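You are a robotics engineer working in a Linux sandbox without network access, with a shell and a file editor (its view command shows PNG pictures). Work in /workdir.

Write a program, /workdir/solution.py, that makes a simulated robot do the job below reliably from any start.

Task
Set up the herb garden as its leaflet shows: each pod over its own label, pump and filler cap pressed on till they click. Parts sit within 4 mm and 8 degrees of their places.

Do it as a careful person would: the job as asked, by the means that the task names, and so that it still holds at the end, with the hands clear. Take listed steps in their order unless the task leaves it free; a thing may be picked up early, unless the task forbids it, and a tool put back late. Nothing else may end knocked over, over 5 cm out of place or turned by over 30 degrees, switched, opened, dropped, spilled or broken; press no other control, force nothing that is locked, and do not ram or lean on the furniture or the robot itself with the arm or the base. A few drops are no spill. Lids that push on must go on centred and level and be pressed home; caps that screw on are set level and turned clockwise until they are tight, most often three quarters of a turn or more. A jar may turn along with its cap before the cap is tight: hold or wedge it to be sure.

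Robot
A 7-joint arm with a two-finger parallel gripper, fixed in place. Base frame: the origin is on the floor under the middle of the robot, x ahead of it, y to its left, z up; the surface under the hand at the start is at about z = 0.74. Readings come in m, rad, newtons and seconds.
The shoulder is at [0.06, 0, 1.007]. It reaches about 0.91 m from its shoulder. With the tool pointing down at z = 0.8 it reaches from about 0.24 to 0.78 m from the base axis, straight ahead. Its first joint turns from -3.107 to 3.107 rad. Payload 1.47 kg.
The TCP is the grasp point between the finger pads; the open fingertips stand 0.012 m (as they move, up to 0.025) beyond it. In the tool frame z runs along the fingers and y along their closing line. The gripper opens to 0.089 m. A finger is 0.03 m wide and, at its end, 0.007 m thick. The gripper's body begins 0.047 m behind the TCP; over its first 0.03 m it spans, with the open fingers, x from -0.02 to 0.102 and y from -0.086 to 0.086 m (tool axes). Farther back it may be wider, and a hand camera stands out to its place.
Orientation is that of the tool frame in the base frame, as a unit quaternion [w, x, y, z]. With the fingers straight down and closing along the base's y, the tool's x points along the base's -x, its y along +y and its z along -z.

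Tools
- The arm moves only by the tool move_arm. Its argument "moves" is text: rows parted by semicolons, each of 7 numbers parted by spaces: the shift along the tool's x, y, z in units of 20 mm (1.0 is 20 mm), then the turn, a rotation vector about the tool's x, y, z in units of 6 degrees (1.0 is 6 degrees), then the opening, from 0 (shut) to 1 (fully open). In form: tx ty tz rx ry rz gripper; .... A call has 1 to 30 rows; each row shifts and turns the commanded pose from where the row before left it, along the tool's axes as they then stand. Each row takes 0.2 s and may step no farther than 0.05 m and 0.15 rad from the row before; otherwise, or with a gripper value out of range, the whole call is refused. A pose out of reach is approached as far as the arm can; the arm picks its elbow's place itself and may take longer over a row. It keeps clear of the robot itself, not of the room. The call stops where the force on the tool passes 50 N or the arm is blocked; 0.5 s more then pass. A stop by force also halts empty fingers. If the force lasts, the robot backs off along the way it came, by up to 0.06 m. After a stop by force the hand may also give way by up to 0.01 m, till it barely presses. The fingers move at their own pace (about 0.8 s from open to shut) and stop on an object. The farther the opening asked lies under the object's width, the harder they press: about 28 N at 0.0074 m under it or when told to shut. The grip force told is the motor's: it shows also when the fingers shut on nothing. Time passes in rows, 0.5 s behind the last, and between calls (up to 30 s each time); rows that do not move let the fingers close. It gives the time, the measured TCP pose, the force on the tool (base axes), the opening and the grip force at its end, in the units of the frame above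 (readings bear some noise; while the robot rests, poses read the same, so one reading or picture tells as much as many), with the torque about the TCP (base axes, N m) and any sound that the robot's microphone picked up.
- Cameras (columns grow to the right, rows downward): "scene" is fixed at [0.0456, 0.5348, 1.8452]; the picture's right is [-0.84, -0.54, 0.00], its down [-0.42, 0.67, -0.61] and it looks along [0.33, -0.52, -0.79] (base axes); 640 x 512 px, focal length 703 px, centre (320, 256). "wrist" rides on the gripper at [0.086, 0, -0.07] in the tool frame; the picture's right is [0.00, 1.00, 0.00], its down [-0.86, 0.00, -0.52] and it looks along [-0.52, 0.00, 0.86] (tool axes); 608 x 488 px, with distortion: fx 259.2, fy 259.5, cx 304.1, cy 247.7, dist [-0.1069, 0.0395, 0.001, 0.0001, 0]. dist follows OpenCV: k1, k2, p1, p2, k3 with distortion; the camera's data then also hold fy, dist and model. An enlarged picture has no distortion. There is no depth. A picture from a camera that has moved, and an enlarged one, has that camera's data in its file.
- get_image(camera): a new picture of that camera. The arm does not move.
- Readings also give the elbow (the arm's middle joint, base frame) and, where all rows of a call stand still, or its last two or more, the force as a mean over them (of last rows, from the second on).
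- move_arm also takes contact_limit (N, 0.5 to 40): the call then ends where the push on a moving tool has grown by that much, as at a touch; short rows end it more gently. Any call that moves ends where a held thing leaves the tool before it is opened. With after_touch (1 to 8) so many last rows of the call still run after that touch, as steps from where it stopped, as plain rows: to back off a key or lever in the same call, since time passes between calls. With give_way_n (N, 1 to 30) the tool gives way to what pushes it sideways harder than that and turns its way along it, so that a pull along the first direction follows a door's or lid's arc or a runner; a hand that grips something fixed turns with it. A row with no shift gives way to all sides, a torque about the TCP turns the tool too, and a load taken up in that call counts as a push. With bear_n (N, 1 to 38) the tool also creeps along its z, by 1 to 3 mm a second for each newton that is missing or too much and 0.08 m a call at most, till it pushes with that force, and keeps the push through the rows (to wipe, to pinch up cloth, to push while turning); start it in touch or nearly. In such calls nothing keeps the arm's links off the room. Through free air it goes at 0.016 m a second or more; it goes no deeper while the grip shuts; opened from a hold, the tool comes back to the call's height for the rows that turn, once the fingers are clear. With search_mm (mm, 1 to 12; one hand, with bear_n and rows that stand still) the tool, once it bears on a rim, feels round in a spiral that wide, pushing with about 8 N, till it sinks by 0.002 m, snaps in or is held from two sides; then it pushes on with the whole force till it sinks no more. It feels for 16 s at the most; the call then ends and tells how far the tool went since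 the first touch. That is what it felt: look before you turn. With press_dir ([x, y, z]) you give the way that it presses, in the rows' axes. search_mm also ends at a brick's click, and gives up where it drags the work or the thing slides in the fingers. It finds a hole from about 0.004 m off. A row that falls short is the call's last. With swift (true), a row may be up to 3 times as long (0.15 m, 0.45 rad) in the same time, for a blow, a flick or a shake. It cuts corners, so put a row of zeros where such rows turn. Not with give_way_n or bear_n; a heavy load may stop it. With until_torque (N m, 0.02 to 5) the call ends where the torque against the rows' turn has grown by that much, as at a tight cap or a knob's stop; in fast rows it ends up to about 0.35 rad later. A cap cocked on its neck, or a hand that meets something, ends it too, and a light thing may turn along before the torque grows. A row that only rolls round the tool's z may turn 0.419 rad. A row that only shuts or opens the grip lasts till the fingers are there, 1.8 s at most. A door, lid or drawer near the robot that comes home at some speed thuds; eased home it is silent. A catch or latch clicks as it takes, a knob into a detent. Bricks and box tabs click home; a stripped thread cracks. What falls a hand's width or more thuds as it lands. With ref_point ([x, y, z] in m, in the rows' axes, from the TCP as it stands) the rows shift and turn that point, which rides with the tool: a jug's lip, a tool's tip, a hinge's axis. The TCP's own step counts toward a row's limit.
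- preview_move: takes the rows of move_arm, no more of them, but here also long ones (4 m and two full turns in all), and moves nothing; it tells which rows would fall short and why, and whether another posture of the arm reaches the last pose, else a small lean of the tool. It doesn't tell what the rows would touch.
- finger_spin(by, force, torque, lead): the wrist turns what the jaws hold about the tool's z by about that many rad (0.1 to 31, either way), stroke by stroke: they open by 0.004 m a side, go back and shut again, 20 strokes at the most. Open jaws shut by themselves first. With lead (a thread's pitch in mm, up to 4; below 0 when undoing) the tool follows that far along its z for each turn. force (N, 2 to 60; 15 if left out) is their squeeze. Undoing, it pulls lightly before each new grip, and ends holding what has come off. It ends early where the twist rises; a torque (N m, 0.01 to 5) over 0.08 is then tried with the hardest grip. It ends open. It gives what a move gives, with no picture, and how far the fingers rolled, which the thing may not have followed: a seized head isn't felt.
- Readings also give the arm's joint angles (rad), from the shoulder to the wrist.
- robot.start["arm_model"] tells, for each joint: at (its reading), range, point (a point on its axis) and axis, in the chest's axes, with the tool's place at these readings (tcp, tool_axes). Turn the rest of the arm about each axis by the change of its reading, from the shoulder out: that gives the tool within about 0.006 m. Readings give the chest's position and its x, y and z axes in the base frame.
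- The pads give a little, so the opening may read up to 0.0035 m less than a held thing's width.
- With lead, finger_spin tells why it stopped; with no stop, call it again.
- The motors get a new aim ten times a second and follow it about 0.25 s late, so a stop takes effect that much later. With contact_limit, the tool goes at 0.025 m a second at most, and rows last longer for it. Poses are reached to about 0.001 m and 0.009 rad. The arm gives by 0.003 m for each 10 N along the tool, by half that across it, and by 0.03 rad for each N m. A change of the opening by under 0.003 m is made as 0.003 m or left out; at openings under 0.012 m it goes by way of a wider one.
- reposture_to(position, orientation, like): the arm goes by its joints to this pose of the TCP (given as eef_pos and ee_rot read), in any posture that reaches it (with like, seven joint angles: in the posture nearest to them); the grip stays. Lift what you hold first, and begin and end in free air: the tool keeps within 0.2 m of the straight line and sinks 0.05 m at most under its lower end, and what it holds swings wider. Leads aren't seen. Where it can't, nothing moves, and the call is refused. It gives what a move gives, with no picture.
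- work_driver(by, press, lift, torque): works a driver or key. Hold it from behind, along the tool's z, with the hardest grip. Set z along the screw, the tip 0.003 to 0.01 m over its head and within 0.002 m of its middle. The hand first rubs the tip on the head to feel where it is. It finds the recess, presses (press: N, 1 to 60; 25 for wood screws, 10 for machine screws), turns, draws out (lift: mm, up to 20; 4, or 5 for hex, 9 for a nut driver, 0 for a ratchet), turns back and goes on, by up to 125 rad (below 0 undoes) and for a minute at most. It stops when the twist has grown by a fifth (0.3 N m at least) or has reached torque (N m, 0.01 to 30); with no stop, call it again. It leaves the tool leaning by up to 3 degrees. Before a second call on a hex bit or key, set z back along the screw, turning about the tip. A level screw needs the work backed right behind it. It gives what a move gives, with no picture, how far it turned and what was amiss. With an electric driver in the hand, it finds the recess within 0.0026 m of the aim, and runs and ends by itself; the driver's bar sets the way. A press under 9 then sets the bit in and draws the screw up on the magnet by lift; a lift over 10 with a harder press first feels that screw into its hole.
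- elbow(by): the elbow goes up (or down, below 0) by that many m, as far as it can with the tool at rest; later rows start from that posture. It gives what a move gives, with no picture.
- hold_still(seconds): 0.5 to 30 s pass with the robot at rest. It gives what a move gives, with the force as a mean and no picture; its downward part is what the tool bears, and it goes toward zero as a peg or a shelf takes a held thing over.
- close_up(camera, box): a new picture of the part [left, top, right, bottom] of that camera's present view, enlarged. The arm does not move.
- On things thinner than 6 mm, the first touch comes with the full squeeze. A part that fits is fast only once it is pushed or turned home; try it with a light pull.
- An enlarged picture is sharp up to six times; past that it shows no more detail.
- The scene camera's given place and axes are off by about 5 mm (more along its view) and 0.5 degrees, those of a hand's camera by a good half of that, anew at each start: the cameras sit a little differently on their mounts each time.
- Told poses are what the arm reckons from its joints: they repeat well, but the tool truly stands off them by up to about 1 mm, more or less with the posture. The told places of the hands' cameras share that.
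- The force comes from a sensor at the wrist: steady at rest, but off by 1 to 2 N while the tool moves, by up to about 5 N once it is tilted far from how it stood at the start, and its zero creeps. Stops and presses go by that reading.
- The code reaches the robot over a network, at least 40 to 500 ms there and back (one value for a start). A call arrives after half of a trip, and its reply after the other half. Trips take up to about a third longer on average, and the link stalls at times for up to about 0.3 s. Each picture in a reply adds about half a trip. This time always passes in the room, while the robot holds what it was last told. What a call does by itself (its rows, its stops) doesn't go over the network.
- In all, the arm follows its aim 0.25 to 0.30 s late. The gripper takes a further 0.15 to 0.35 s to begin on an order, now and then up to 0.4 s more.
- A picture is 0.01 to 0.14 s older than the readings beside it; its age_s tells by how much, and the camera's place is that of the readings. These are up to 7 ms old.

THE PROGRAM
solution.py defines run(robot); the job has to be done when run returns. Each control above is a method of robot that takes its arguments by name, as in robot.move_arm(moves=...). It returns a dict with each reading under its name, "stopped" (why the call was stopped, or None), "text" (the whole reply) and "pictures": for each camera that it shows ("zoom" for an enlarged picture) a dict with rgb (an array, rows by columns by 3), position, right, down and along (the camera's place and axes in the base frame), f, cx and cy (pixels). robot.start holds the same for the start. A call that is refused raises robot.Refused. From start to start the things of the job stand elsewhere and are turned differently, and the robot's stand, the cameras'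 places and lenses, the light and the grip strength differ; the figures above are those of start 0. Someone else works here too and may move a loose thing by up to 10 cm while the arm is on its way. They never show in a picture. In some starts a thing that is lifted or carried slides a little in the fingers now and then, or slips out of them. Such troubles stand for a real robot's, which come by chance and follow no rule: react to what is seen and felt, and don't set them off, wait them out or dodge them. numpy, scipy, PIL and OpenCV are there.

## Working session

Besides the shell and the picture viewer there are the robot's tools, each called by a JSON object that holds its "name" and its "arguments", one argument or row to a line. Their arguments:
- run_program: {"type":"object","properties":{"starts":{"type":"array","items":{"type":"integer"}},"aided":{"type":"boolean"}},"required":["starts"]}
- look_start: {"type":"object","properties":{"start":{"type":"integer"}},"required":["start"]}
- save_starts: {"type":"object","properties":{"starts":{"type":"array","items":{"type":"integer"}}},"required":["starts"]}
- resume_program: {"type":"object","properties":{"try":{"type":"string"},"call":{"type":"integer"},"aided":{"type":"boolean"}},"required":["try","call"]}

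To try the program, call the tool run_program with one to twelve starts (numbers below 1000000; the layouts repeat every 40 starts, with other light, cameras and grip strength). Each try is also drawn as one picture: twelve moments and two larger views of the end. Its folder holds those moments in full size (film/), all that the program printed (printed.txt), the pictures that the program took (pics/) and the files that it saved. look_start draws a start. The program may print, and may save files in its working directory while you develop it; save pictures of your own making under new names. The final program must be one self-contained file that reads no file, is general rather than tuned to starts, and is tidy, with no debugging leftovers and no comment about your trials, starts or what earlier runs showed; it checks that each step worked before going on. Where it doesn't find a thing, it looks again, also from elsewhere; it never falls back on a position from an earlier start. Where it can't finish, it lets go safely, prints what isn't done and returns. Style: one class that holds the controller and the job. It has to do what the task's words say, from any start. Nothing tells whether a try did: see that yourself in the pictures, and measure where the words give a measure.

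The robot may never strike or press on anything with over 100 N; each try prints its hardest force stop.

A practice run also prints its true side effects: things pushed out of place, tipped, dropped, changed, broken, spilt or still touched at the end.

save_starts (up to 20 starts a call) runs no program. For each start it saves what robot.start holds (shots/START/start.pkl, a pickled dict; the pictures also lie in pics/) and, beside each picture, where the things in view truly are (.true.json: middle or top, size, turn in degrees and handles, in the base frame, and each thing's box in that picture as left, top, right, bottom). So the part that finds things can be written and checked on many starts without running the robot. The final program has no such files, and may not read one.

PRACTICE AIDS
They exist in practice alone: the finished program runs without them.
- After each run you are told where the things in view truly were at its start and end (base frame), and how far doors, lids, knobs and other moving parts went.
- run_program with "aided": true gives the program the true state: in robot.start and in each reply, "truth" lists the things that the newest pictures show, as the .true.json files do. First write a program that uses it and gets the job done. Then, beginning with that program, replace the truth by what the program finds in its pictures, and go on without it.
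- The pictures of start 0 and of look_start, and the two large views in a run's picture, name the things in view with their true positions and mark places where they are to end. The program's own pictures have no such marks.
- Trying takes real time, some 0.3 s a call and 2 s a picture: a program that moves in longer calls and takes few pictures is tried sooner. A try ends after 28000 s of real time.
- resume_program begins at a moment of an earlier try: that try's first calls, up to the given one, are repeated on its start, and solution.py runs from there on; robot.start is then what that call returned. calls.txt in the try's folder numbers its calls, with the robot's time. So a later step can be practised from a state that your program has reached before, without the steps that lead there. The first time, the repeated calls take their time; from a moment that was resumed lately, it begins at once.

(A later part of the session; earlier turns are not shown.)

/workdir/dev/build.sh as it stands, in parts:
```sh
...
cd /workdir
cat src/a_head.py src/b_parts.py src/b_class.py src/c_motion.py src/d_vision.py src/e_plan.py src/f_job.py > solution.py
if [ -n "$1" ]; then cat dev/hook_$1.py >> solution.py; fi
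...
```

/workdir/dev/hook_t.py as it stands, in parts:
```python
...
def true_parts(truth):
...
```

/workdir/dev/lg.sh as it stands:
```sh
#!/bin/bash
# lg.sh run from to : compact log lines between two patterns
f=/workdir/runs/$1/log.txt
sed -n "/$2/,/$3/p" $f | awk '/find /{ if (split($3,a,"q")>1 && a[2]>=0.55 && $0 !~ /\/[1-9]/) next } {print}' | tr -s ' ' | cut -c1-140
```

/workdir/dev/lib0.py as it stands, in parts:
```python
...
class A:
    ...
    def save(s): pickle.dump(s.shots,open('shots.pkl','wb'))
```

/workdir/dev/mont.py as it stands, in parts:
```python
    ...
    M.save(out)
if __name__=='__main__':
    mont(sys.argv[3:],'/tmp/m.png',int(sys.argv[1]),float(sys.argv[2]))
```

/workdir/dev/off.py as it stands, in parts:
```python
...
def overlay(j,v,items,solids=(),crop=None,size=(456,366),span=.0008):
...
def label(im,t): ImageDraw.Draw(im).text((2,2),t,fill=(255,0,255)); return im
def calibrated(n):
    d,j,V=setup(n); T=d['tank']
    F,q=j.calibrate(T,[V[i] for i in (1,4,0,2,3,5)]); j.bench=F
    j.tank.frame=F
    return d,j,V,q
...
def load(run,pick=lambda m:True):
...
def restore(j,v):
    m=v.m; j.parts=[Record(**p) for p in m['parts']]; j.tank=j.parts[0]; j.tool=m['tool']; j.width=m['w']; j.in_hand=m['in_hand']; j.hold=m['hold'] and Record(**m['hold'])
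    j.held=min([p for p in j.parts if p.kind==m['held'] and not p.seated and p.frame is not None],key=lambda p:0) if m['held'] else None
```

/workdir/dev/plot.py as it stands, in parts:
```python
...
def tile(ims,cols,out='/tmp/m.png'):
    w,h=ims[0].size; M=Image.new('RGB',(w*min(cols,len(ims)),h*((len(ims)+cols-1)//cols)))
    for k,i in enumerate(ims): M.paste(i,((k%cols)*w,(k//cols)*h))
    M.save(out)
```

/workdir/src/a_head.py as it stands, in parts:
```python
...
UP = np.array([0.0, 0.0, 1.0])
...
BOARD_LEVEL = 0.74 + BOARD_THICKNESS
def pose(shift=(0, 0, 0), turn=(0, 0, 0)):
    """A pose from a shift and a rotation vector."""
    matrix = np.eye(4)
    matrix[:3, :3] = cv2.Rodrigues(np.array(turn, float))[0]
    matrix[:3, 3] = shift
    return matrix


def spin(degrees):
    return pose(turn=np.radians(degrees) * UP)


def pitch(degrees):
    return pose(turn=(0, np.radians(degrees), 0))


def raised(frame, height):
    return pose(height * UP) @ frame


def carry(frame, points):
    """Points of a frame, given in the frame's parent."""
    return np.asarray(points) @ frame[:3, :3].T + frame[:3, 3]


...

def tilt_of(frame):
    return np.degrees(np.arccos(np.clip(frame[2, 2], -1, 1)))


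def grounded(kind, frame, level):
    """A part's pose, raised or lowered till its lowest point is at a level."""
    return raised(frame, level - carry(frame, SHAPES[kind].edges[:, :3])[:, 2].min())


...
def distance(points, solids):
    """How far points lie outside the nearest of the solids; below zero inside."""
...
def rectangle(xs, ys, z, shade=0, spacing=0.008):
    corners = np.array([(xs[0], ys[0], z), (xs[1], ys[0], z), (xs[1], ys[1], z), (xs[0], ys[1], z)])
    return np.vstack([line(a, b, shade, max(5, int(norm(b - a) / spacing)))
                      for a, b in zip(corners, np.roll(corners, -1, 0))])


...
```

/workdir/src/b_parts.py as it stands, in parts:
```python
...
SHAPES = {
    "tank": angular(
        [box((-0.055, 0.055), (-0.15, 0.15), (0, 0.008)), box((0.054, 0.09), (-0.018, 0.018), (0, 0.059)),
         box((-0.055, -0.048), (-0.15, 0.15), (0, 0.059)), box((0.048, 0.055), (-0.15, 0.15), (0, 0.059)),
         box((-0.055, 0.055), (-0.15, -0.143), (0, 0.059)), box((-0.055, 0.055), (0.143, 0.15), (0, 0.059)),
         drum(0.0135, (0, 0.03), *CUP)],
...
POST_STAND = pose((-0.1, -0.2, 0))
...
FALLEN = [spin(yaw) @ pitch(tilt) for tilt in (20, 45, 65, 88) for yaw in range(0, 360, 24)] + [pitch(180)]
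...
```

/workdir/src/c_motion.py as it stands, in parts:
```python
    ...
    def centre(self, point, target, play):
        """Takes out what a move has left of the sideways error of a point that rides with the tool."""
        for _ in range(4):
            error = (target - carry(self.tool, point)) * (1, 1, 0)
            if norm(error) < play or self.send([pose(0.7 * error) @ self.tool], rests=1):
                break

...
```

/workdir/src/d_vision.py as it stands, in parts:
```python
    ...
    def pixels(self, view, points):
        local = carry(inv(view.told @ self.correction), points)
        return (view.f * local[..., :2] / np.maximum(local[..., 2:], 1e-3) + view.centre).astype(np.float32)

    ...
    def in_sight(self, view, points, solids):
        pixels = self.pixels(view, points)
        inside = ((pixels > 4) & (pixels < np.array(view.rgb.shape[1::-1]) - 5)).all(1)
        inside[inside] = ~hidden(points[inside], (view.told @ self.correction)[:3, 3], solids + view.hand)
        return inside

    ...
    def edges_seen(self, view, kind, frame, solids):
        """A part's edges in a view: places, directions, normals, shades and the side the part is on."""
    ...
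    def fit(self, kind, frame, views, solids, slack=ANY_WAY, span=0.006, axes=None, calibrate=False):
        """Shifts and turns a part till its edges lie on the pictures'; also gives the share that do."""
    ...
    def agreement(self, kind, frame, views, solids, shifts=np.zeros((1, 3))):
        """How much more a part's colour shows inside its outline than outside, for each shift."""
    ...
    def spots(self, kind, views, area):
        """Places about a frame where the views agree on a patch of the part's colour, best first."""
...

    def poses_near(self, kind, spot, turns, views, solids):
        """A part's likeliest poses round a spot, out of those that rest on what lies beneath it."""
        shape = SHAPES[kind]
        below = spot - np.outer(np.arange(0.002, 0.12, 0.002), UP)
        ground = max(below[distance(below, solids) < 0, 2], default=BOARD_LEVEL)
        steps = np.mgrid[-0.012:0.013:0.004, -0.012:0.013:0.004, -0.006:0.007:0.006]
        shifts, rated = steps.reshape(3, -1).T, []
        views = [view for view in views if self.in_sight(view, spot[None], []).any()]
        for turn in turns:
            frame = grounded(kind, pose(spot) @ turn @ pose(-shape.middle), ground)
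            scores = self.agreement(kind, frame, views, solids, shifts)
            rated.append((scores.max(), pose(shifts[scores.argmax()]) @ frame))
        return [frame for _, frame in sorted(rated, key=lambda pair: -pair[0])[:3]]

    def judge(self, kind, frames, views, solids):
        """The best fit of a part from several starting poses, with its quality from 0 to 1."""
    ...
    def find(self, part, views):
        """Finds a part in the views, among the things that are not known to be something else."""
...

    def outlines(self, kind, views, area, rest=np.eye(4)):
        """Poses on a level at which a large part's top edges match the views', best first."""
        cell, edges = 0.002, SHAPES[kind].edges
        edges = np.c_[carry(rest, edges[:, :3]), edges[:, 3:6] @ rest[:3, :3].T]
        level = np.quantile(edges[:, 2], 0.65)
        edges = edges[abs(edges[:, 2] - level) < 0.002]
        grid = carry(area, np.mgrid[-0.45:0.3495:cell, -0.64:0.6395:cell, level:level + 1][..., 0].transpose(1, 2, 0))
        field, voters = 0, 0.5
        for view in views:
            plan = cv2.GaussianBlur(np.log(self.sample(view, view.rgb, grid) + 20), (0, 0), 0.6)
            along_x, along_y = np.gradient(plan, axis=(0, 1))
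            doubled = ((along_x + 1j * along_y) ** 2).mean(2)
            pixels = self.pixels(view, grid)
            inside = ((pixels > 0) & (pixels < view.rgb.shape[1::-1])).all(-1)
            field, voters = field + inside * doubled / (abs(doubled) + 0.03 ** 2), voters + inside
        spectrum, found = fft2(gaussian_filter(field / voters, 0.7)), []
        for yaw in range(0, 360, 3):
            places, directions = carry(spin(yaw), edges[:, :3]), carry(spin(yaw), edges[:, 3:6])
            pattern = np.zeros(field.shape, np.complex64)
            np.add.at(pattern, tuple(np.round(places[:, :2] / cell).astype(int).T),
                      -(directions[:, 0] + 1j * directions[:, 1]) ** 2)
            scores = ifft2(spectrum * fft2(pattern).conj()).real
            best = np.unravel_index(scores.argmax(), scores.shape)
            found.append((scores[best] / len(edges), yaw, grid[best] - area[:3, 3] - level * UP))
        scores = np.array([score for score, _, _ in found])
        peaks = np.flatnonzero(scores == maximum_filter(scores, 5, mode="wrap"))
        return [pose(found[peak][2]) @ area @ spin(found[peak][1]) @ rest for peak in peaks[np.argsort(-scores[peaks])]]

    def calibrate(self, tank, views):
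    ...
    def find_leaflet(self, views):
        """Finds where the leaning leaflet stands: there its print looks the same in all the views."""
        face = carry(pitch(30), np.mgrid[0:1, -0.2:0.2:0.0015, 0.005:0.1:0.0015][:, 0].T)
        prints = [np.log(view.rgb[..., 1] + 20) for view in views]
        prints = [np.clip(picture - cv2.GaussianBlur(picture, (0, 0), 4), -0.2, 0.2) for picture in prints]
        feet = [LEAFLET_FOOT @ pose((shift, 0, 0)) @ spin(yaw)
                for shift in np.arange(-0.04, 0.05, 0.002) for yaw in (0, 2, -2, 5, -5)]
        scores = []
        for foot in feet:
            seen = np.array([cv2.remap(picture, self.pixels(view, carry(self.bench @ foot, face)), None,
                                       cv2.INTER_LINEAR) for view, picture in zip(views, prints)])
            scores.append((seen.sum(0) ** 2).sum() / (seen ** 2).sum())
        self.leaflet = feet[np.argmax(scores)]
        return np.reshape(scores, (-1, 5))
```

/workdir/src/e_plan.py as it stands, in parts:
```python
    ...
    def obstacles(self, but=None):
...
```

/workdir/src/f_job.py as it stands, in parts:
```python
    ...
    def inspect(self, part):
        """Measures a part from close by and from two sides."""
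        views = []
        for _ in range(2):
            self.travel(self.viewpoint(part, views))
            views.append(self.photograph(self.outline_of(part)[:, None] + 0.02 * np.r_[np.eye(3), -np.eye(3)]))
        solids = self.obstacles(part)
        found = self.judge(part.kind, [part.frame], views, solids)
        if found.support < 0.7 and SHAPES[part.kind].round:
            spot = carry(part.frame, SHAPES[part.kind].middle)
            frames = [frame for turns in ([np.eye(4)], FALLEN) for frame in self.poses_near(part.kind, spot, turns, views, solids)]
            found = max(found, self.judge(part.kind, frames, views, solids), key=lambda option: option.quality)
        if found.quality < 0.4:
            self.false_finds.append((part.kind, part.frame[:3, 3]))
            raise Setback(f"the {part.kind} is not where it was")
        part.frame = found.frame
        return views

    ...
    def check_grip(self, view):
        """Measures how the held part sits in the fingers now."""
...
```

```bash
cd /workdir; for r in 1 3 13; do echo "--- $r"; dev/lg.sh 017_start$r '== cap' 'end call'; done; ls runs/017_start1 | head -20
```

```text
--- 1
== cap call 381 sim 928s real 997s cpu 234s
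 inspect cap ['q0.83 s0.88'] e[-0.4 -0.3 0.1] t0.3/0 call 386
 plan 1.5 (0.0, 0)
 took s 0.88 w 0.0312 15.8 call 392
 grip s 0.9 e[-0.4 0.2 0.1] t0.3/1 vs plan [0.5 0.3 0.6] [ 0.2 -0.3 -0. ]
 owner s 0.8 e[-0. -0.4 0.1] t0.0/0 yaw0.1
 down to 6.9 F [-0.4 -0.3 0.8]
 grip s 0.94 e[-0.5 -0.3 -0.2] t0.4/0 vs plan [0.5 0.1 0.8] [ 0.2 -0.6 -0. ]
 owner s 0.83 e[ 0.1 -0.1 0.1] t0.0/0 yaw0.1
 down to 6.8 F [-0.5 0.1 0.8]
 grip s 0.9 e[-0.8 -0. 0.1] t0.1/0 vs plan [ 0.5 -0.1 0.7] [ 0.1 -0.7 -0. ]
 owner s 0.83 e[ 0.1 -0.3 0.1] t0.0/0 yaw0.0
 down to 6.5 F [-0.4 -0.1 0.9]
 grip s 0.9 e[-1.3 -0.3 0.5] t0.7/0 vs plan [ 0.6 -0. 1.4] [ 0.1 -1.2 -0. ]
 owner s 0.75 e[-0.2 -0.2 0.1] t0.0/0 yaw-0.1
 down to 0.3 F [-0.4 0. 0.8]
 inspect cap ['q0.79 s0.85'] e[ 0. -0.1 1.2] t0.2/0 call 431
 owner s 0.71 e[-0.2 0.3 0.1] t0.0/0 yaw-0.1
 HEARD snap call 444
== post call 445 sim 1041s real 1140s cpu 239s
 inspect post ['q0.91 s0.91'] e[-0.4 -0.4 0.5] t0.2/0 yaw-0.1 call 449
 plan 0.0 (0.0, 0)
 took s 0.95 w 0.018 24.0 call 455
 grip s 0.79 e[ 2.6 0.6 -3.5] t0.8/0 yaw-0.3 vs plan [ 0.4 0.4 -2.5] [-0.3 1. 0. ]
 owner s 0.94 e[-1.1 0.1 0.1] t0.0/0 yaw-0.1
 down to 41.4 F [-0.2 0.1 0.7]
 grip s 0.7 e[ 1.3 0.3 -3.9] t1.3/1 yaw0.1 vs plan [ 0.3 0.5 -2.9] [-0.2 0.2 0. ]
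 owner s 0.93 e[-1.3 0.1 0.1] t0.0/0 yaw-0.1
 down to 4.3 F [ 0.1 -0.4 0.6]
 inspect post ['q0.89 s0.89'] e[ 0.1 -0.2 0.1] t0.2/0 yaw-0.2 call 473
 owner s 0.97 e[-1. 0.3 0.1] t0.0/0 yaw-0.0
== lamp call 473 sim 1093s real 1199s cpu 241s
 inspect lamp ['q0.89 s0.89'] e[ 0.1 -0. -0.2] t0.8/0 yaw-0.1 call 478
 plan 1.0 (0.0, 1)
 took s 0.95 w 0.024 24.9 call 484
 grip s 0.8 e[ 0.6 -0.1 -0.7] t0.3/1 yaw-0.1 vs plan [ 0.7 0.1 -1. ] [-0.2 0.2 0. ]
 owner s 0.0 e[-0.4 0.2 0. ] t0.0/0 yaw-0.0
 down to 0.4 F [-0.5 -0.1 0.5]
 inspect lamp ['q0.76 s0.76'] e[ 0.1 0.2 -0.4] t0.8/3 yaw0.1 call 494
 owner s 0.0 e[0.6 0.2 0. ] t0.0/1 yaw-0.0
end call 495 1251s
--- 3
== cap call 477 sim 1188s real 1172s cpu 256s
 inspect cap ['q0.81 s0.90'] e[0.1 0.1 0.3] t0.5/0 call 481
 plan 1.5 (0.0, 1)
 took s 0.9 w 0.0319 18.5 call 486
 grip s 0.89 e[-0.1 0.5 -0.7] t0.7/0 vs plan [ 0.1 0.1 -0.6] [0.2 0.9 0. ]
 owner s 0.79 e[-0.3 0. 0.1] t0.1/0 yaw0.1
 down to 2.3 F [0.4 0. 1.1]
 inspect cap ['q0.82 s0.89'] e[ 0.1 -0.1 1. ] t0.0/0 call 501
 owner s 0.65 e[-0.4 0. 0.1] t0.1/0 yaw0.0
 HEARD snap call 513
== post call 514 sim 1252s real 1267s cpu 259s
 inspect post ['q0.79 s0.79'] e[-0.4 -0.3 1.2] t1.0/0 yaw0.3 call 519
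 plan 0.0 (0.0, 1)
 took s 0.74 w 0.0179 19.8 call 525
 grip s 0.79 e[-0.1 0.1 -1. ] t0.5/1 yaw-0.2 vs plan [-0.2 0.1 0.5] [-0. -0.3 0. ]
 owner s 0.92 e[0.2 0.8 0.1] t0.1/0 yaw0.0
 down to 0.9 F [ 0.9 -0.8 1. ]
 inspect post ['q0.78 s0.78'] e[ 0.4 -0. 2.1] t0.4/0 yaw1.5 call 541
 owner s 0.95 e[0.1 0.6 0.1] t0.1/0 yaw-0.1
== lamp call 541 sim 1308s real 1337s cpu 261s
 inspect lamp ['q0.85 s0.85'] e[-0.2 0.6 -0. ] t0.5/0 yaw-0.1 call 546
 plan 0.9 (0.0, 0)
 took s 0.97 w 0.0239 27.5 call 551
 grip s 0.73 e[ 0.4 -0. -0.8] t1.5/2 yaw0.0 vs plan [-0.3 0. 0.1] [ 0.3 -1.3 -0. ]
 owner s 0.0 e[-0.4 0.4 0.1] t0.1/0 yaw-0.1
 down to 0.5 F [0.6 0. 1.3]
 inspect lamp ['q0.76 s0.76'] e[-1. 0.9 0.4] t2.1/3 yaw-0.0 call 566
 owner s 0.75 e[-0.2 -0.1 0.1] t0.1/1 yaw-0.0
end call 567 1393s
--- 13
== cap call 492 sim 1215s real 1143s cpu 217s
 inspect cap ['q0.78 s0.85'] e[ 0.2 -0.1 -0.2] t0.2/0 call 497
 plan 1.5 (0.0, 0)
 took s 0.89 w 0.0319 19.2 call 503
 grip s 0.93 e[-0.5 0.2 0.5] t0.5/0 vs plan [-0.5 -0.8 0.7] [-0.2 -0.5 0. ]
 owner s 0.75 e[-0.4 -0.3 -0.1] t0.1/0 yaw0.5
 down to 1.4 F [-1. 0. 0.9]
 inspect cap ['q0.81 s0.87'] e[0.1 0.4 0.5] t0.1/0 call 515
 owner s 0.64 e[-0.5 0.4 -0.1] t0.1/0 yaw0.5
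 HEARD snap call 525
== post call 526 sim 1298s real 1248s cpu 221s
 inspect post ['q0.90 s0.90'] e[ 0.5 -0. -0.3] t0.1/0 yaw0.3 call 531
 plan 0.0 (0.0, 0)
 took s 0.95 w 0.018 20.2 call 537
 grip s 0.79 e[-0.3 -0.3 0.2] t0.6/1 yaw0.5 vs plan [ 0.2 -0. -0.1] [0.4 0.3 0. ]
 owner s 0.93 e[-0.1 0.2 -0.1] t0.1/0 yaw0.5
 down to -0.6 F [-1.2 0.1 1.3]
 inspect post ['q0.90 s0.90'] e[ 0.6 0.3 -0.2] t0.1/0 yaw1.0 call 552
 owner s 0.92 e[-0.1 0.4 -0.2] t0.1/0 yaw0.5
== lamp call 552 sim 1357s real 1316s cpu 223s
 inspect lamp ['q0.82 s0.82'] e[ 1. 0.4 -0.2] t0.7/0 yaw0.2 call 557
 plan 0.6 (0.0, 1)
 took s 0.88 w 0.024 27.8 call 562
 grip s 0.83 e[-0.1 0.5 -0.3] t2.6/4 yaw0.2 vs plan [0.4 0.1 0.8] [-0.1 2. -0. ]
 owner s 0.82 e[ 0.3 0.3 -0.2] t0.1/0 yaw0.6
 down to -0.3 F [-1.1 0.2 0.7]
 inspect lamp ['q0.82 s0.82'] e[ 0.4 0.5 -0.4] t1.5/3 yaw0.4 call 573
 owner s 0.72 e[ 0.9 0. -0.2] t0.1/1 yaw0.6
end call 574 1374s
calls.txt
film
film.png
log.txt
meta.pkl
pics
printed.txt
solution.py
```

```bash
cd /workdir; cat dev/truth.py dev/data.py dev/plot.py | head -80; cat dev/bundle.py | head -50
```

```text
KIND={'level float':'float','planter deck':'deck','grow basket':'basket','basil pod':'basil','sage pod':'sage','dill pod':'dill','sprouting dome':'dome','lamp post':'post','grow lamp':'lamp','water pump':'pump','filler cap':'cap'}
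def true_parts(truth):
    out=[]
    for t in truth:
        k=KIND.get(t['name'])
        if k is None: continue
        c=np.array(t['centre']); h=t['size'][2]
        F=pose(c)
        if k=='deck': F=F@spin(t['yaw']+90)
        if k=='post': F=F@spin(t['yaw']+90)
        if k=='lamp': F=F@spin(t['yaw']+90)@pose((.039,0,0))
        if t['tilt']>2: F=F@pitch(t['tilt'])
        F=F@pose((0,0,-h/2))
        if t['tilt']<=2: F[2,3]=t['foot_top_z'][0]
        out.append(Record(kind=k,frame=F,tilt=t['tilt'],centre=c,seated=False))
    return out
import pickle,glob
def survey(n): return pickle.load(open((glob.glob(f'/workdir/runs/01[01]_start{n}/survey.pkl')+glob.glob(f'/workdir/runs/009_start{n}/survey.pkl'))[0],'rb'))
import numpy as np
from PIL import Image, ImageDraw
def scatter(series,xr,yr,size=(700,600),step=.5):
    im=Image.new('RGB',size,'white'); d=ImageDraw.Draw(im)
    X=lambda x:(x-xr[0])/(xr[1]-xr[0])*size[0]; Y=lambda y:(yr[1]-y)/(yr[1]-yr[0])*size[1]
    for x in np.arange(np.ceil(xr[0]/step)*step,xr[1],step): d.line([X(x),0,X(x),size[1]],fill=(220,220,220)); d.text((X(x),size[1]-12),f'{x:.2g}',fill='black')
    for y in np.arange(np.ceil(yr[0]/step)*step,yr[1],step): d.line([0,Y(y),size[0],Y(y)],fill=(220,220,220)); d.text((0,Y(y)),f'{y:.2g}',fill='black')
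    for i,(name,c,x,y) in enumerate(series):
        d.text((size[0]-60,12*i),name,fill=c)
        for a,b in zip(X(x),Y(y)): d.rectangle([a,b,a+1,b+1],fill=c)
    return im
def tile(ims,cols,out='/tmp/m.png'):
    w,h=ims[0].size; M=Image.new('RGB',(w*min(cols,len(ims)),h*((len(ims)+cols-1)//cols)))
    for k,i in enumerate(ims): M.paste(i,((k%cols)*w,(k//cols)*h))
    M.save(out)
exec(open('/workdir/dev/off.py').read())
# usage: bundle.py runs kinds : ring/line corrections from inspect+take views of upright parts with z and tilt at truth
from collections import defaultdict
data=defaultdict(list)
for run in sys.argv[1].split(','):
    j,V=load(run,lambda m:m['tag'].endswith(('inspect','take')))
    k=0
    while k<len(V)-1:
        if not(V[k].name.endswith('inspect') and V[k+1].name.endswith('inspect')): k+=1; continue
        G=V[k:k+2]+[v for v in V[k+2:k+3] if v.name.endswith('take')]; k+=len(G)
        restore(j,G[0]); c=[v.told[:3,3]+v.told[:3,:3]@np.r_[(np.array(v.raw.shape[1::-1])/2-v.centre)/v.f,1]*d for v in G[:1] for d in np.arange(.1,.4,.005)]
        T=[p for p in true_parts(G[1].m['truth'])]
        if not T: continue
        p=min(T,key=lambda p:norm(np.array(c)-p.centre,axis=1).min())
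        if p.tilt>0 or p.kind not in sys.argv[2].split(','): continue
        mine=min([q for q in j.parts if q.kind==p.kind and q.frame is not None],key=lambda q:norm(q.frame[:3,3]-p.frame[:3,3])); S=j.obstacles(mine)
        F,s=j.fit(p.kind,p.frame,G,S,(.003,.003,1e-5,1e-4,1e-4,.02),.002)
        M=np.vstack([j.measure(v,p.kind,F,S,.0012) for v in G]); E=np.vstack([j.edges_seen(v,p.kind,F,S)[1] for v in G])
        data[p.kind].append((carry(inv(F),M[:,:3]),M[:,3:6]@F[:3,:3],E@F[:3,:3],M[:,6]))
for kind,D in data.items():
    rows=[];keys={}
    for n,(P,N,E,O) in enumerate(D):
        for p,nn,e,o in zip(P,N,E,O):
            r={('x',n):nn[0],('y',n):nn[1]}
            if SHAPES[kind].round:
                rad=np.hypot(*p[:2]); nr=nn[:2]@p[:2]/rad
                if abs(e[2])<.01: g=f'ring {rad*1e3:.1f},{p[2]*1e3:.1f}'; r[g,'r']=nr; r[g,'z']=nn[2]
                else: g=f'flank seg{np.searchsorted(SHAPES[kind].profile[:,1],p[2])}'; r[g,'r']=nr
            else:
                ax=abs(e).argmax(); 
                if abs(e).max()<.9999: g=f'circle z{p[2]*1e3:.0f}'; r[g,'z']=nn[2]
                else:
                    oth=[a for a in range(3) if a!=ax]; g=f"line{'xyz'[ax]} "+' '.join(f"{'xyz'[a]}{(abs(p[a]) if a==1 or kind=='post' else p[a])*1e3:.1f}" for a in oth)
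                    for a in oth: r[g,'xyz'[a]]=nn[a]*(np.sign(p[a]) if a==1 or (kind=='post' and a==0) else 1)
            rows.append((r,o,g))
            for q in r: keys.setdefault(q,len(keys))
    A=np.zeros((len(rows),len(keys))); b=np.array([r[1] for r in rows])
    for i,(r,o,g) in enumerate(rows):
        for q,v in r.items(): A[i,keys[q]]=v
    x=np.zeros(len(keys))
    for it in range(10):
        w=1/(1+((b-A@x)/.0004)**2)**2; x=np.linalg.solve(A.T*w@A+.3*np.eye(len(keys)),A.T@(w*b))
    print('==',kind,len(D)); G=np.array([r[2] for r in rows])
    for g in sorted(set(G)): print('  ',g,' '.join(f'd{q[1]}{x[i]*1e3:+.2f}' for q,i in keys.items() if q[0]==g),f'n{(G==g).sum()} in{(abs(b-A@x)[G==g]<.0005).mean():.2f}')
```

```bash
cd /workdir; cat > /tmp/t20.py <<'E'
exec(open('/workdir/dev/off.py').read())
ims=[]
for r in ('017_start1','017_start3','017_start13'):
    run=f'/workdir/runs/{r}'; D=pickle.load(open(run+'/meta.pkl','rb'))
    files=sorted(glob.glob(run+'/pics/*_zoom.png'),key=lambda f:int(f.split('/')[-1].split('_')[0]))
    for f,m in zip(files,D['meta']):
        if m['tag']=='scene': ims.append(Image.open(f).convert('RGB').resize((456,366)))
j,V=load('017_start1',lambda m:m['held']=='post' and m['tag']!='scene')
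for v in V:
    restore(j,v); F=j.tool@j.in_hand
    j.check_grip(v); print(j.in_hand.round(4)); ims.append(overlay(j,v,[('post',j.tool@j.in_hand)]))
ims.append(Image.fromarray(V[0].raw).resize((456,366)))
tile(ims,3)
E
python3 /tmp/t20.py
```

```text
[[-0.9999 -0.0028 -0.017   0.0033]
 [-0.0027  1.     -0.0059  0.0014]
 [ 0.017  -0.0059 -0.9998  0.1827]
 [ 0.      0.      0.      1.    ]]
[[-1.     -0.0031 -0.004   0.001 ]
 [-0.0031  1.     -0.0038  0.0012]
 [ 0.004  -0.0038 -1.      0.1822]
 [ 0.      0.      0.      1.    ]]
```

View /tmp/m.png

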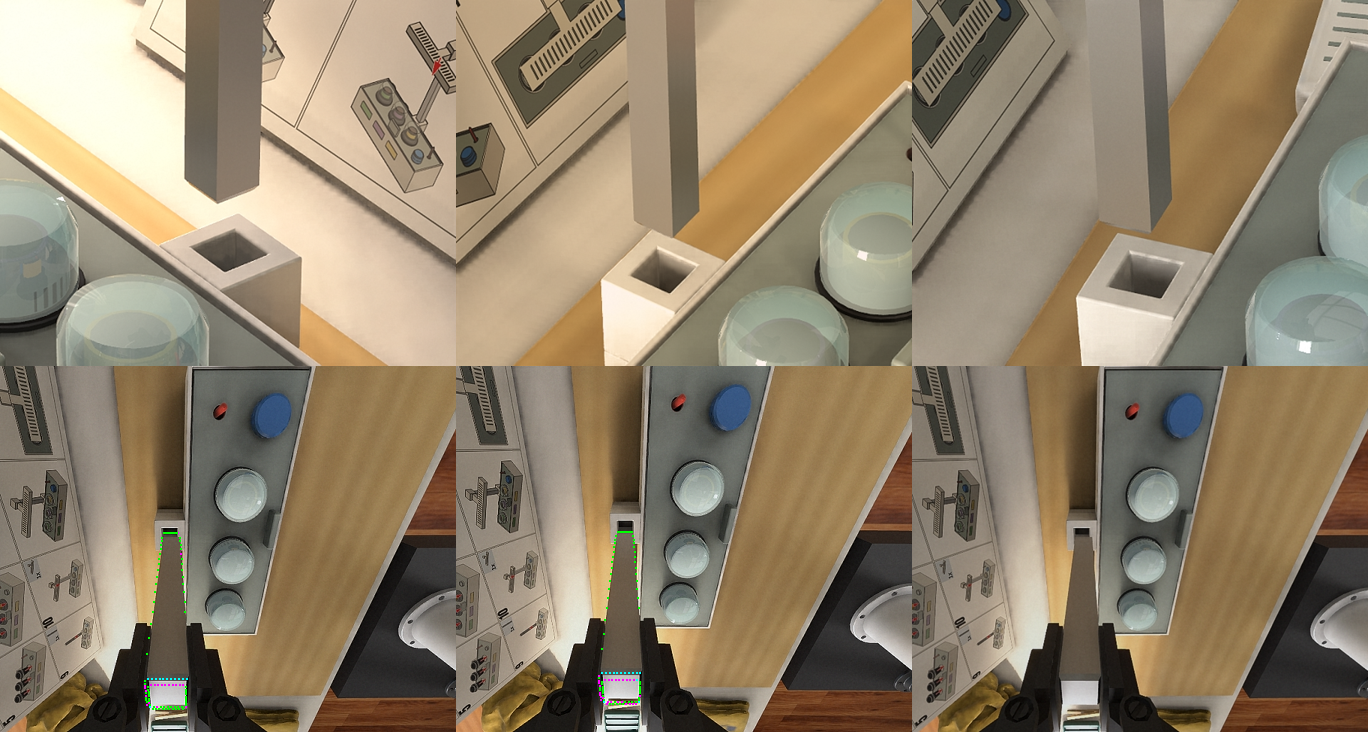

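```bash
cd /workdir; cat > /tmp/t20.py <<'E'
exec(open('/workdir/dev/off.py').read())
ims=[]
for r in ('017_start1','017_start3','017_start13'):
    j,V=load(r,lambda m:m['held']=='post' and m['tag']!='scene')
    v=V[0]; restore(j,v); F=j.tool@j.in_hand
    T=[t for t in v.m['truth'] if t['name']=='lamp post'][0]; print(T, (F@pose((0,0,.095)))[:3,3].round(4))
    for z,h in ((.19,.022),(0,.016)):
        q=j.pixels(v,carry(F,[(0,0,z)]))[0]; k=h*v.f/norm(carry(F,(0,0,z))-v.told[:3,3]); b=(q[0]-k,q[1]-k,q[0]+k,q[1]+k)
        im=Image.fromarray(v.raw).transform((400,400),Image.EXTENT,b,Image.BICUBIC); dr=ImageDraw.Draw(im)
        for p in j.pixels(v,j.edges_seen(v,'post',F,[])[0]):
            u,w=(p+.5-b[:2])*400/(2*k); dr.rectangle([u-1,w-1,u,w],fill=(255,0,255))
        ims.append(im)
tile(ims[::2]+ims[1::2],3)
E
python3 /tmp/t20.py
```

```text
{'name': 'lamp post', 'centre': [0.529, -0.168, 0.928], 'size': [0.018, 0.018, 0.19], 'yaw': 0.0, 'tilt': 0, 'foot_top_z': [0.833, 1.023]} [ 0.529  -0.1695  0.9281]
{'name': 'lamp post', 'centre': [0.63, -0.221, 0.927], 'size': [0.018, 0.018, 0.19], 'yaw': 90.0, 'tilt': 1, 'foot_top_z': [0.832, 1.022]} [ 0.63   -0.2204  0.9282]
{'name': 'lamp post', 'centre': [0.53, -0.07, 0.928], 'size': [0.018, 0.018, 0.19], 'yaw': 89.0, 'tilt': 1, 'foot_top_z': [0.833, 1.023]} [ 0.5293 -0.0698  0.928 ]
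```

View /tmp/m.png

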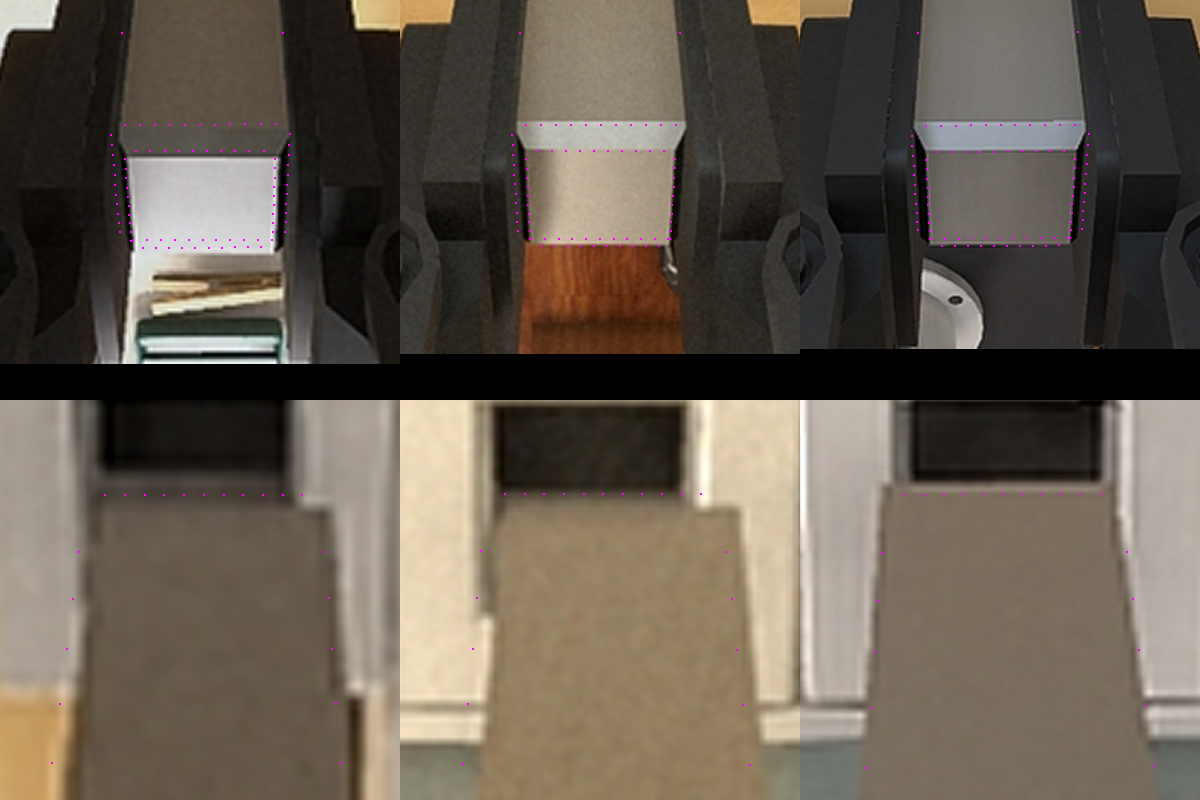

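```bash
cd /workdir; cat > /tmp/t21.py <<'E'
exec(open('/workdir/dev/off.py').read())
H={'pump':.036,'float':.078,'deck':.026,'basket':.05,'dome':.031,'cap':.016,'post':.19,'lamp':.028}
def first_survey(run):
    j,V=load(run,lambda m:m['tag']=='get_bearings/sweep')
    j.tank.frame=j.bench
    seen={}
    for v in V:
        for t in v.m['truth']:
            if not any(t['name']==u['name'] and norm(np.subtract(t['centre'],u['centre']))<.01 for u in seen.values()): seen[len(seen)]=t
    return j,V,true_parts(list(seen.values()))
def score(run):
    j,V,TP=first_survey(run); o=[]; t=time.time(); j.find_leaflet(V)
    for part in j.parts[1:]:
        kind=part.kind; r=j.find(part,V)
        if r.frame is None: o.append(kind.upper()+':none'); continue
        c=carry(r.frame,[-.039*(kind=='lamp'),0,H.get(kind,.055)/2]); p=min([p for p in TP if p.kind==kind],key=lambda p:norm(p.centre-c)); e=norm(p.centre-c)
        bad=e>.003 or abs(tilt_of(r.frame)-p.tilt)>6
        if bad or r.quality<.6: o.append(f"{kind.upper() if bad else kind}[{e*1e3:.0f}mm t{tilt_of(r.frame):.0f}/{p.tilt} s{r.support:.2f} q{r.quality:.2f}]")
    print(run,' '.join(o),f'{time.time()-t:.0f}s',flush=True); return j,V,TP
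if __name__=='__main__':
    for run in sys.argv[1:]: score(run)
E
cp /tmp/t21.py dev/det.py; (python3 dev/det.py 017_start1 017_start3 & python3 dev/det.py 017_start13; wait)
```

```text
017_start13 FLOAT[19mm t47/90 s0.69 q0.54] 23s
017_start1 basil[1mm t0/0 s0.80 q0.60] dill[1mm t0/0 s0.68 q0.47] BASKET:none 43s
017_start3 FLOAT[16mm t45/90 s0.85 q0.75] 15s
```

```bash
cd /workdir; cat > /tmp/t22.py <<'E'
__name__='x'
exec(open('/workdir/dev/det.py').read())
ims=[]
for run,kind in (('017_start1','basket'),('017_start13','float')):
    j,V,TP=first_survey(run); p=max([p for p in TP if p.kind==kind],key=lambda p:p.tilt); print(p.centre,p.tilt, j.bench[:3,3])
    for v in V:
        if j.in_sight(v,p.centre[None],[]).any():
            q=j.pixels(v,p.centre[None])[0]; k=.06*v.f/norm(p.centre-v.told[:3,3]); b=(q[0]-k,q[1]-k,q[0]+k,q[1]+k)
            ims.append(Image.fromarray(v.raw).transform((260,260),Image.EXTENT,b,Image.BICUBIC))
    print(len(ims))
tile(ims,5)
E
python3 /tmp/t22.py
```

```text
[0.632 0.188 0.761] 75 [ 0.4576046  -0.16996797  0.74790017]
3
[ 0.217 -0.493  0.749] 90 [ 0.45852666 -0.06955494  0.74792834]
5
```

View /tmp/m.png

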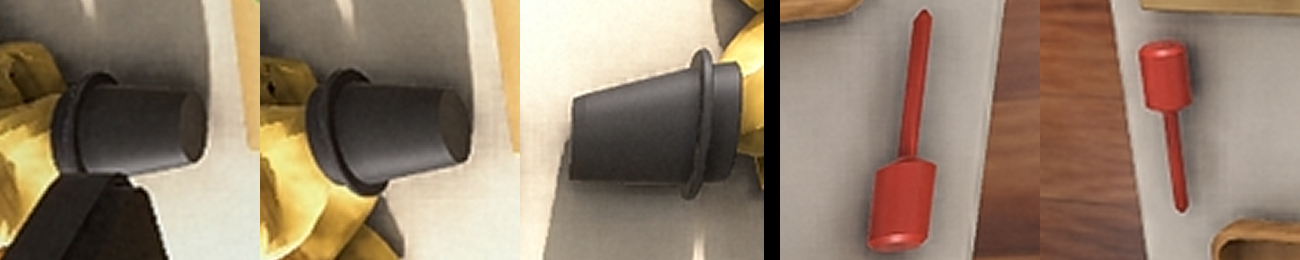

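```bash
cd /workdir; cat > /tmp/t23.py <<'E'
__name__='x'
exec(open('/workdir/dev/det.py').read())
for run,kind in (('017_start1','basket'),('017_start13','float'),('017_start3','float')):
    j,V,TP=first_survey(run); p=max([p for p in TP if p.kind==kind],key=lambda p:p.tilt); j.find_leaflet(V)
    S=j.obstacles(); sp=j.spots(kind,V,j.bench); sp=sp[distance(sp,S)>-.002]; d=norm(sp-p.centre,axis=1); k=d.argmin(); print(run,'rank',k,len(sp),(sp[k]-p.centre).round(3))
    for F in j.poses_near(kind,sp[k],FALLEN,V,S):
        r=j.judge(kind,[F],V,S); print('  start t%.0f'%tilt_of(F),(carry(F,SHAPES[kind].middle)-p.centre).round(3),'a%.2f'%j.agreement(kind,F,V,S)[0],'-> t%.0f'%tilt_of(r.frame),'s%.2f q%.2f'%(r.support,r.quality),'a%.2f'%j.agreement(kind,r.frame,V,S)[0])
    best=[]
    for yaw in range(0,360,10):
        F=pose(p.centre)@spin(yaw)@pitch(p.tilt)@pose((0,0,-H[kind]/2)); best.append((j.agreement(kind,F,V,S)[0],yaw,F))
    a,yaw,F=max(best,key=lambda x:x[0]); r=j.judge(kind,[F],V,S); print('  truth a%.2f'%a,yaw,'-> t%.0f'%tilt_of(r.frame),'s%.2f q%.2f'%(r.support,r.quality),'a%.2f'%j.agreement(kind,r.frame,V,S)[0], SHAPES[kind].middle)
    if kind=='basket': tile([overlay(j,v,[(kind,r.frame)],S,1.6) for v in V if j.in_sight(v,p.centre[None],[]).any()],3)
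E
python3 /tmp/t23.py
```

```text
017_start1 rank 1 114 [ 0.002 -0.01   0.007]
  start t65 [ 0.002 -0.002 -0.005] a0.25 -> t69 s0.68 q0.39 a0.23
  start t45 [-0.002 -0.002  0.005] a0.23 -> t56 s0.70 q0.40 a0.20
  start t20 [-0.002 -0.002 -0.   ] a0.25 -> t22 s0.56 q0.33 a0.23
  truth a0.20 10 -> t74 s0.92 q0.53 a0.22 [0.         0.         0.02528899]
017_start13 rank 0 12 [0.005 0.024 0.004]
  start t20 [0.001 0.024 0.006] a0.51 -> t21 s0.59 q0.42 a0.49
  start t45 [0.001 0.02  0.004] a0.53 -> t47 s0.69 q0.54 a0.64
  start t45 [0.005 0.024 0.01 ] a0.51 -> t49 s0.69 q0.53 a0.61
  truth a0.79 270 -> t90 s0.91 q0.78 a0.80 [0.         0.         0.02035172]
017_start3 rank 0 14 [0.001 0.026 0.004]
  start t20 [0.001 0.026 0.012] a0.66 -> t21 s0.73 q0.61 a0.77
  start t20 [0.001 0.022 0.006] a0.62 -> t21 s0.57 q0.45 a0.66
  start t45 [0.001 0.022 0.004] a0.56 -> t45 s0.85 q0.75 a0.84
  truth a0.83 270 -> t90 s0.84 q0.74 a0.84 [0.         0.         0.02035172]
```

View /tmp/m.png

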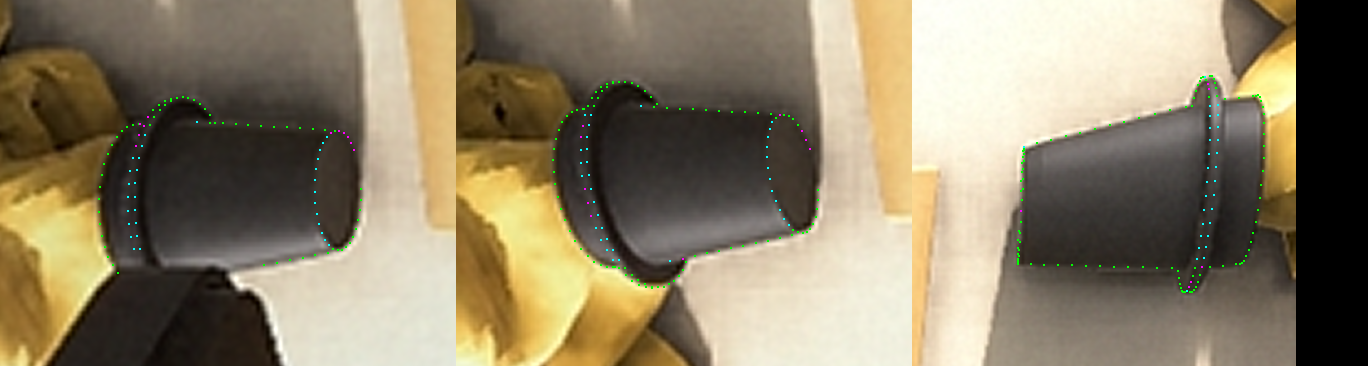

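```bash
cd /workdir; python3 - <<'E'
import re
p='src/d_vision.py'; s=open(p).read()
a=s.index('    def poses_near('); b=s.index('    def outlines(')
s=s[:a]+'''    def poses_near(self, kind, spot, tilts, views, solids):
        """For each tilt, a round part's likeliest poses about a spot, resting on what lies beneath."""
        below = spot - np.outer(np.arange(0.002, 0.12, 0.002), UP)
        ground = max(below[distance(below, solids) < 0, 2], default=BOARD_LEVEL)
        shifts = np.mgrid[-0.012:0.013:0.004, -0.012:0.013:0.004, -0.006:0.007:0.006].reshape(3, -1).T
        views = [view for view in views if self.in_sight(view, spot[None], []).any()]
        found = []
        for tilt in tilts:
            frames = [grounded(kind, pose(spot) @ spin(yaw) @ pitch(tilt) @ pose(-SHAPES[kind].middle), ground)
                      for yaw in range(0, 360, 360 if tilt % 180 == 0 else 12 if tilt > 60 else 30)]
            scores = np.array([self.agreement(kind, frame, views, solids, shifts) for frame in frames])
            found += [pose(shifts[scores[peak].argmax()]) @ frames[peak] for peak in summits(scores.max(1))[:2]]
        return found

    def judge(self, kind, frames, views, solids):
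        """The best fit of a part from several starting poses, with its quality from 0 to 1."""
        best = Record(quality=0, support=0, frame=None)
        for frame in frames:
            frame, support = self.fit(kind, frame, views, solids)
            if 0.55 < support < 0.85:
                frame, support = max((frame, support), self.fit(kind, frame, views, solids), key=lambda fit: fit[1])
            colour = self.agreement(kind, frame, views, solids)[0] if SHAPES[kind].round else 1
            mistakes = sum(kind == other and norm(frame[:3, 3] - place) < 0.015 for other, place in self.false_finds)
            quality = (support * (0.5 + 0.5 * colour) * 0.8 ** mistakes
                       * np.interp(tilt_of(frame), (8, 25, 55, 70, 100, 150), (1, 0.9, 0.85, 0.97, 0.97, 0.8)))
            if quality > best.quality:
                best = Record(quality=quality, frame=frame, support=support)
        return best

    def candidates(self, part, views, solids):
        """Lists of poses that a part may be in, the likeliest and the quickest to try first."""
        kind = part.kind
        if part.frame is not None:
            yield [part.frame]
        if kind == "post":
            yield [self.bench @ POST_STAND]
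        if SHAPES[kind].round:
            spots = self.spots(kind, views, self.bench)
            spots = spots[distance(spots, solids) > -0.002]
            for tilts, first, last in ((UPRIGHT, 0, 12), (FALLEN, 0, 4), (UPRIGHT, 12, 40), (FALLEN, 4, 12)):
                for spot in spots[first:last]:
                    yield self.poses_near(kind, spot, tilts, views, solids)
        else:
            for height in (0, 0.03, 0.06):
                rest = pitch(90) @ pose((-0.009, 0, 0)) if kind == "post" else np.eye(4)
                yield self.outlines(kind, views, raised(self.bench, height), rest)[:4]

    def find(self, part, views):
        """Finds a part in the views, among the things that are not known to be something else."""
        solids, best = self.obstacles(part), Record(quality=0.0, support=0, frame=None)
        for frames in self.candidates(part, views, solids):
            found = self.judge(part.kind, frames, views, solids)
            if found.quality > best.quality and distance(carry(found.frame, [SHAPES[part.kind].middle]), solids)[0] > -0.004:
                best = found
            if best.quality > (0.45 if part.kind == "post" else 0.6):
                break
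        part.frame = best.frame
        return best

'''+s[b:]
s=s.replace('''        scores = np.array([score for score, _, _ in found])
        peaks = np.flatnonzero(scores == maximum_filter(scores, 5, mode="wrap"))
        return [pose(found[peak][2]) @ area @ spin(found[peak][1]) @ rest for peak in peaks[np.argsort(-scores[peaks])]]
''','''        return [frames[peak] for peak in summits(np.array(merits))]
''')
s=s.replace('''        spectrum, found = fft2(gaussian_filter(field / voters, 0.7)), []''','''        spectrum, merits, frames = fft2(gaussian_filter(field / voters, 0.7)), [], []''')
s=s.replace('''            found.append((scores[best] / len(edges), yaw, grid[best] - area[:3, 3] - level * UP))
''','''            merits.append(scores[best])
            frames.append(pose(grid[best] - area[:3, 3] - level * UP) @ area @ spin(yaw) @ rest)
''')
s=s.replace('''        return np.reshape(scores, (-1, 5))
''','').replace("        return np.reshape(scores, (-1, 5))","")
open(p,'w').write(s)
p='src/a_head.py'; s=open(p).read()
s=s.replace('''def tilt_of(frame):''','''def summits(scores):
    """Where scores that run round a circle have their peaks, the highest first."""
    peaks = np.flatnonzero(scores == maximum_filter(scores, 5, mode="wrap"))
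    return peaks[np.argsort(-scores[peaks])]


def tilt_of(frame):''')
open(p,'w').write(s)
p='src/b_parts.py'; s=open(p).read()
s=re.sub(r'FALLEN = .*\n','UPRIGHT, FALLEN = (0,), (88, 72, 45, 20, 180)\n',s)
open(p,'w').write(s)
p='src/f_job.py'; s=open(p).read()
s=s.replace('''            frames = [frame for turns in ([np.eye(4)], FALLEN) for frame in self.poses_near(part.kind, spot, turns, views, solids)]
''','''            frames = self.poses_near(part.kind, spot, UPRIGHT + FALLEN, views, solids)
''')
open(p,'w').write(s)
E
cat > dev/det.py <<'E'
exec(open('/workdir/dev/off.py').read())
H={'pump':.036,'float':.078,'deck':.026,'basket':.05,'dome':.031,'cap':.016,'post':.19,'lamp':.028}
def first_survey(run):
    if run.isdigit():
        d,j,V,q=calibrated(int(run)); return j,V,true_parts(d['truth'])
    j,V=load(run,lambda m:m['tag']=='get_bearings/sweep')
    j.tank.frame=j.bench
    seen={}
    for v in V:
        for t in v.m['truth']:
            if not any(t['name']==u['name'] and norm(np.subtract(t['centre'],u['centre']))<.01 for u in seen.values()): seen[len(seen)]=t
    return j,V,true_parts(list(seen.values()))
def score(run,extra=()):
    j,V,TP=first_survey(run); o=[]; t=time.time(); j.find_leaflet(V)
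    for part in j.parts[1:]:
        kind=part.kind; r=j.find(part,V)
        if r.frame is None: o.append(kind.upper()+':none'); continue
        c=carry(r.frame,[-.039*(kind=='lamp'),0,H.get(kind,.055)/2]); p=min([p for p in TP if p.kind==kind],key=lambda p:norm(p.centre-c)); e=norm(p.centre-c)
        bad=e>.003 or abs(tilt_of(r.frame)-p.tilt)>6
        if bad or r.quality<.6: o.append(f"{kind.upper() if bad else kind}[{e*1e3:.0f}mm t{tilt_of(r.frame):.0f}/{p.tilt} s{r.support:.2f} q{r.quality:.2f}]")
    o.append(f'{time.time()-t:.0f}s')
    for kind in extra:
        r=j.find(Record(kind=kind,frame=None),V); o.append(f'x{kind} s{r.support:.2f} q{r.quality:.2f}')
    print(run,' '.join(o),flush=True); return j,V,TP
if __name__=='__main__':
    for run in sys.argv[2:]: score(run,[k for k in sys.argv[1].split(',') if k])
E
(python3 dev/det.py basket,pump,dome 017_start1 & python3 dev/det.py basket,pump,dome 017_start13 017_start3; wait)
```

```text
017_start13 18s xbasket s0.77 q0.48 xpump s0.86 q0.42 xdome s0.60 q0.38
017_start1 basil[1mm t0/0 s0.80 q0.60] dill[1mm t0/0 s0.68 q0.47] basket[1mm t74/75 s0.92 q0.54] 73s xbasket s0.71 q0.39 xpump s0.67 q0.45 xdome s0.65 q0.35
017_start3 17s xbasket s0.76 q0.47 xpump s0.63 q0.43 xdome s0.50 q0.36
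```

```bash
cd /workdir; cat > /tmp/t24.py <<'E'
__name__='x'
exec(open('/workdir/dev/det.py').read())
ims=[]
for run in sys.argv[1:]:
    j,V,TP=score(run)
    for kind in ('basket','pump','dome'):
        r=j.find(Record(kind=kind,frame=None),V); c=carry(r.frame,SHAPES[kind].middle); S=j.obstacles()
        W=[v for v in V if j.in_sight(v,c[None],[]).any()]; low=carry(r.frame,SHAPES[kind].edges[:,:3])[:,2].min()
        t=f'{kind} s{r.support:.2f} a{j.agreement(kind,r.frame,V,S)[0]:.2f} t{tilt_of(r.frame):.0f} n{len(W)} low{low:.3f} {carry(inv(j.bench),c).round(2)}'; print(t)
        ims.append(label(overlay(j,W[0],[(kind,r.frame)],S,2.5,(400,320)),t))
tile(ims,3,f'/tmp/m{len(sys.argv)}.png')
E
(python3 /tmp/t24.py 017_start1 & python3 /tmp/t24.py 017_start13 017_start3; wait); python3 -c "
from PIL import Image
a,b=Image.open('/tmp/m2.png'),Image.open('/tmp/m3.png'); m=Image.new('RGB',(1200,960)); m.paste(a,(0,0)); m.paste(b,(0,320)); m.save('/tmp/m.png')"
```

```text
017_start13 18s
017_start1 basil[1mm t0/0 s0.80 q0.60] dill[1mm t0/0 s0.68 q0.47] basket[1mm t74/75 s0.92 q0.54] 81s
basket s0.77 a0.55 t174 n4 low0.774 [-0.11  0.32  0.05]
pump s0.86 a0.00 t11 n5 low0.722 [-0.23  0.19 -0.01]
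dome s0.60 a0.32 t69 n6 low0.734 [-0.21 -0.01  0.01]
017_start3 25s
basket s0.71 a0.36 t178 n4 low0.777 [-0.24  0.33  0.05]
pump s0.67 a0.38 t84 n4 low0.771 [-0.25  0.34  0.04]
dome s0.65 a0.12 t18 n1 low0.725 [ 0.22 -0.52 -0.  ]
basket s0.76 a0.54 t173 n4 low0.772 [-0.03  0.3   0.05]
pump s0.63 a0.40 t12 n4 low0.789 [-0.05  0.21  0.06]
dome s0.50 a0.48 t87 n6 low0.724 [-0.2  -0.13  0.  ]
```

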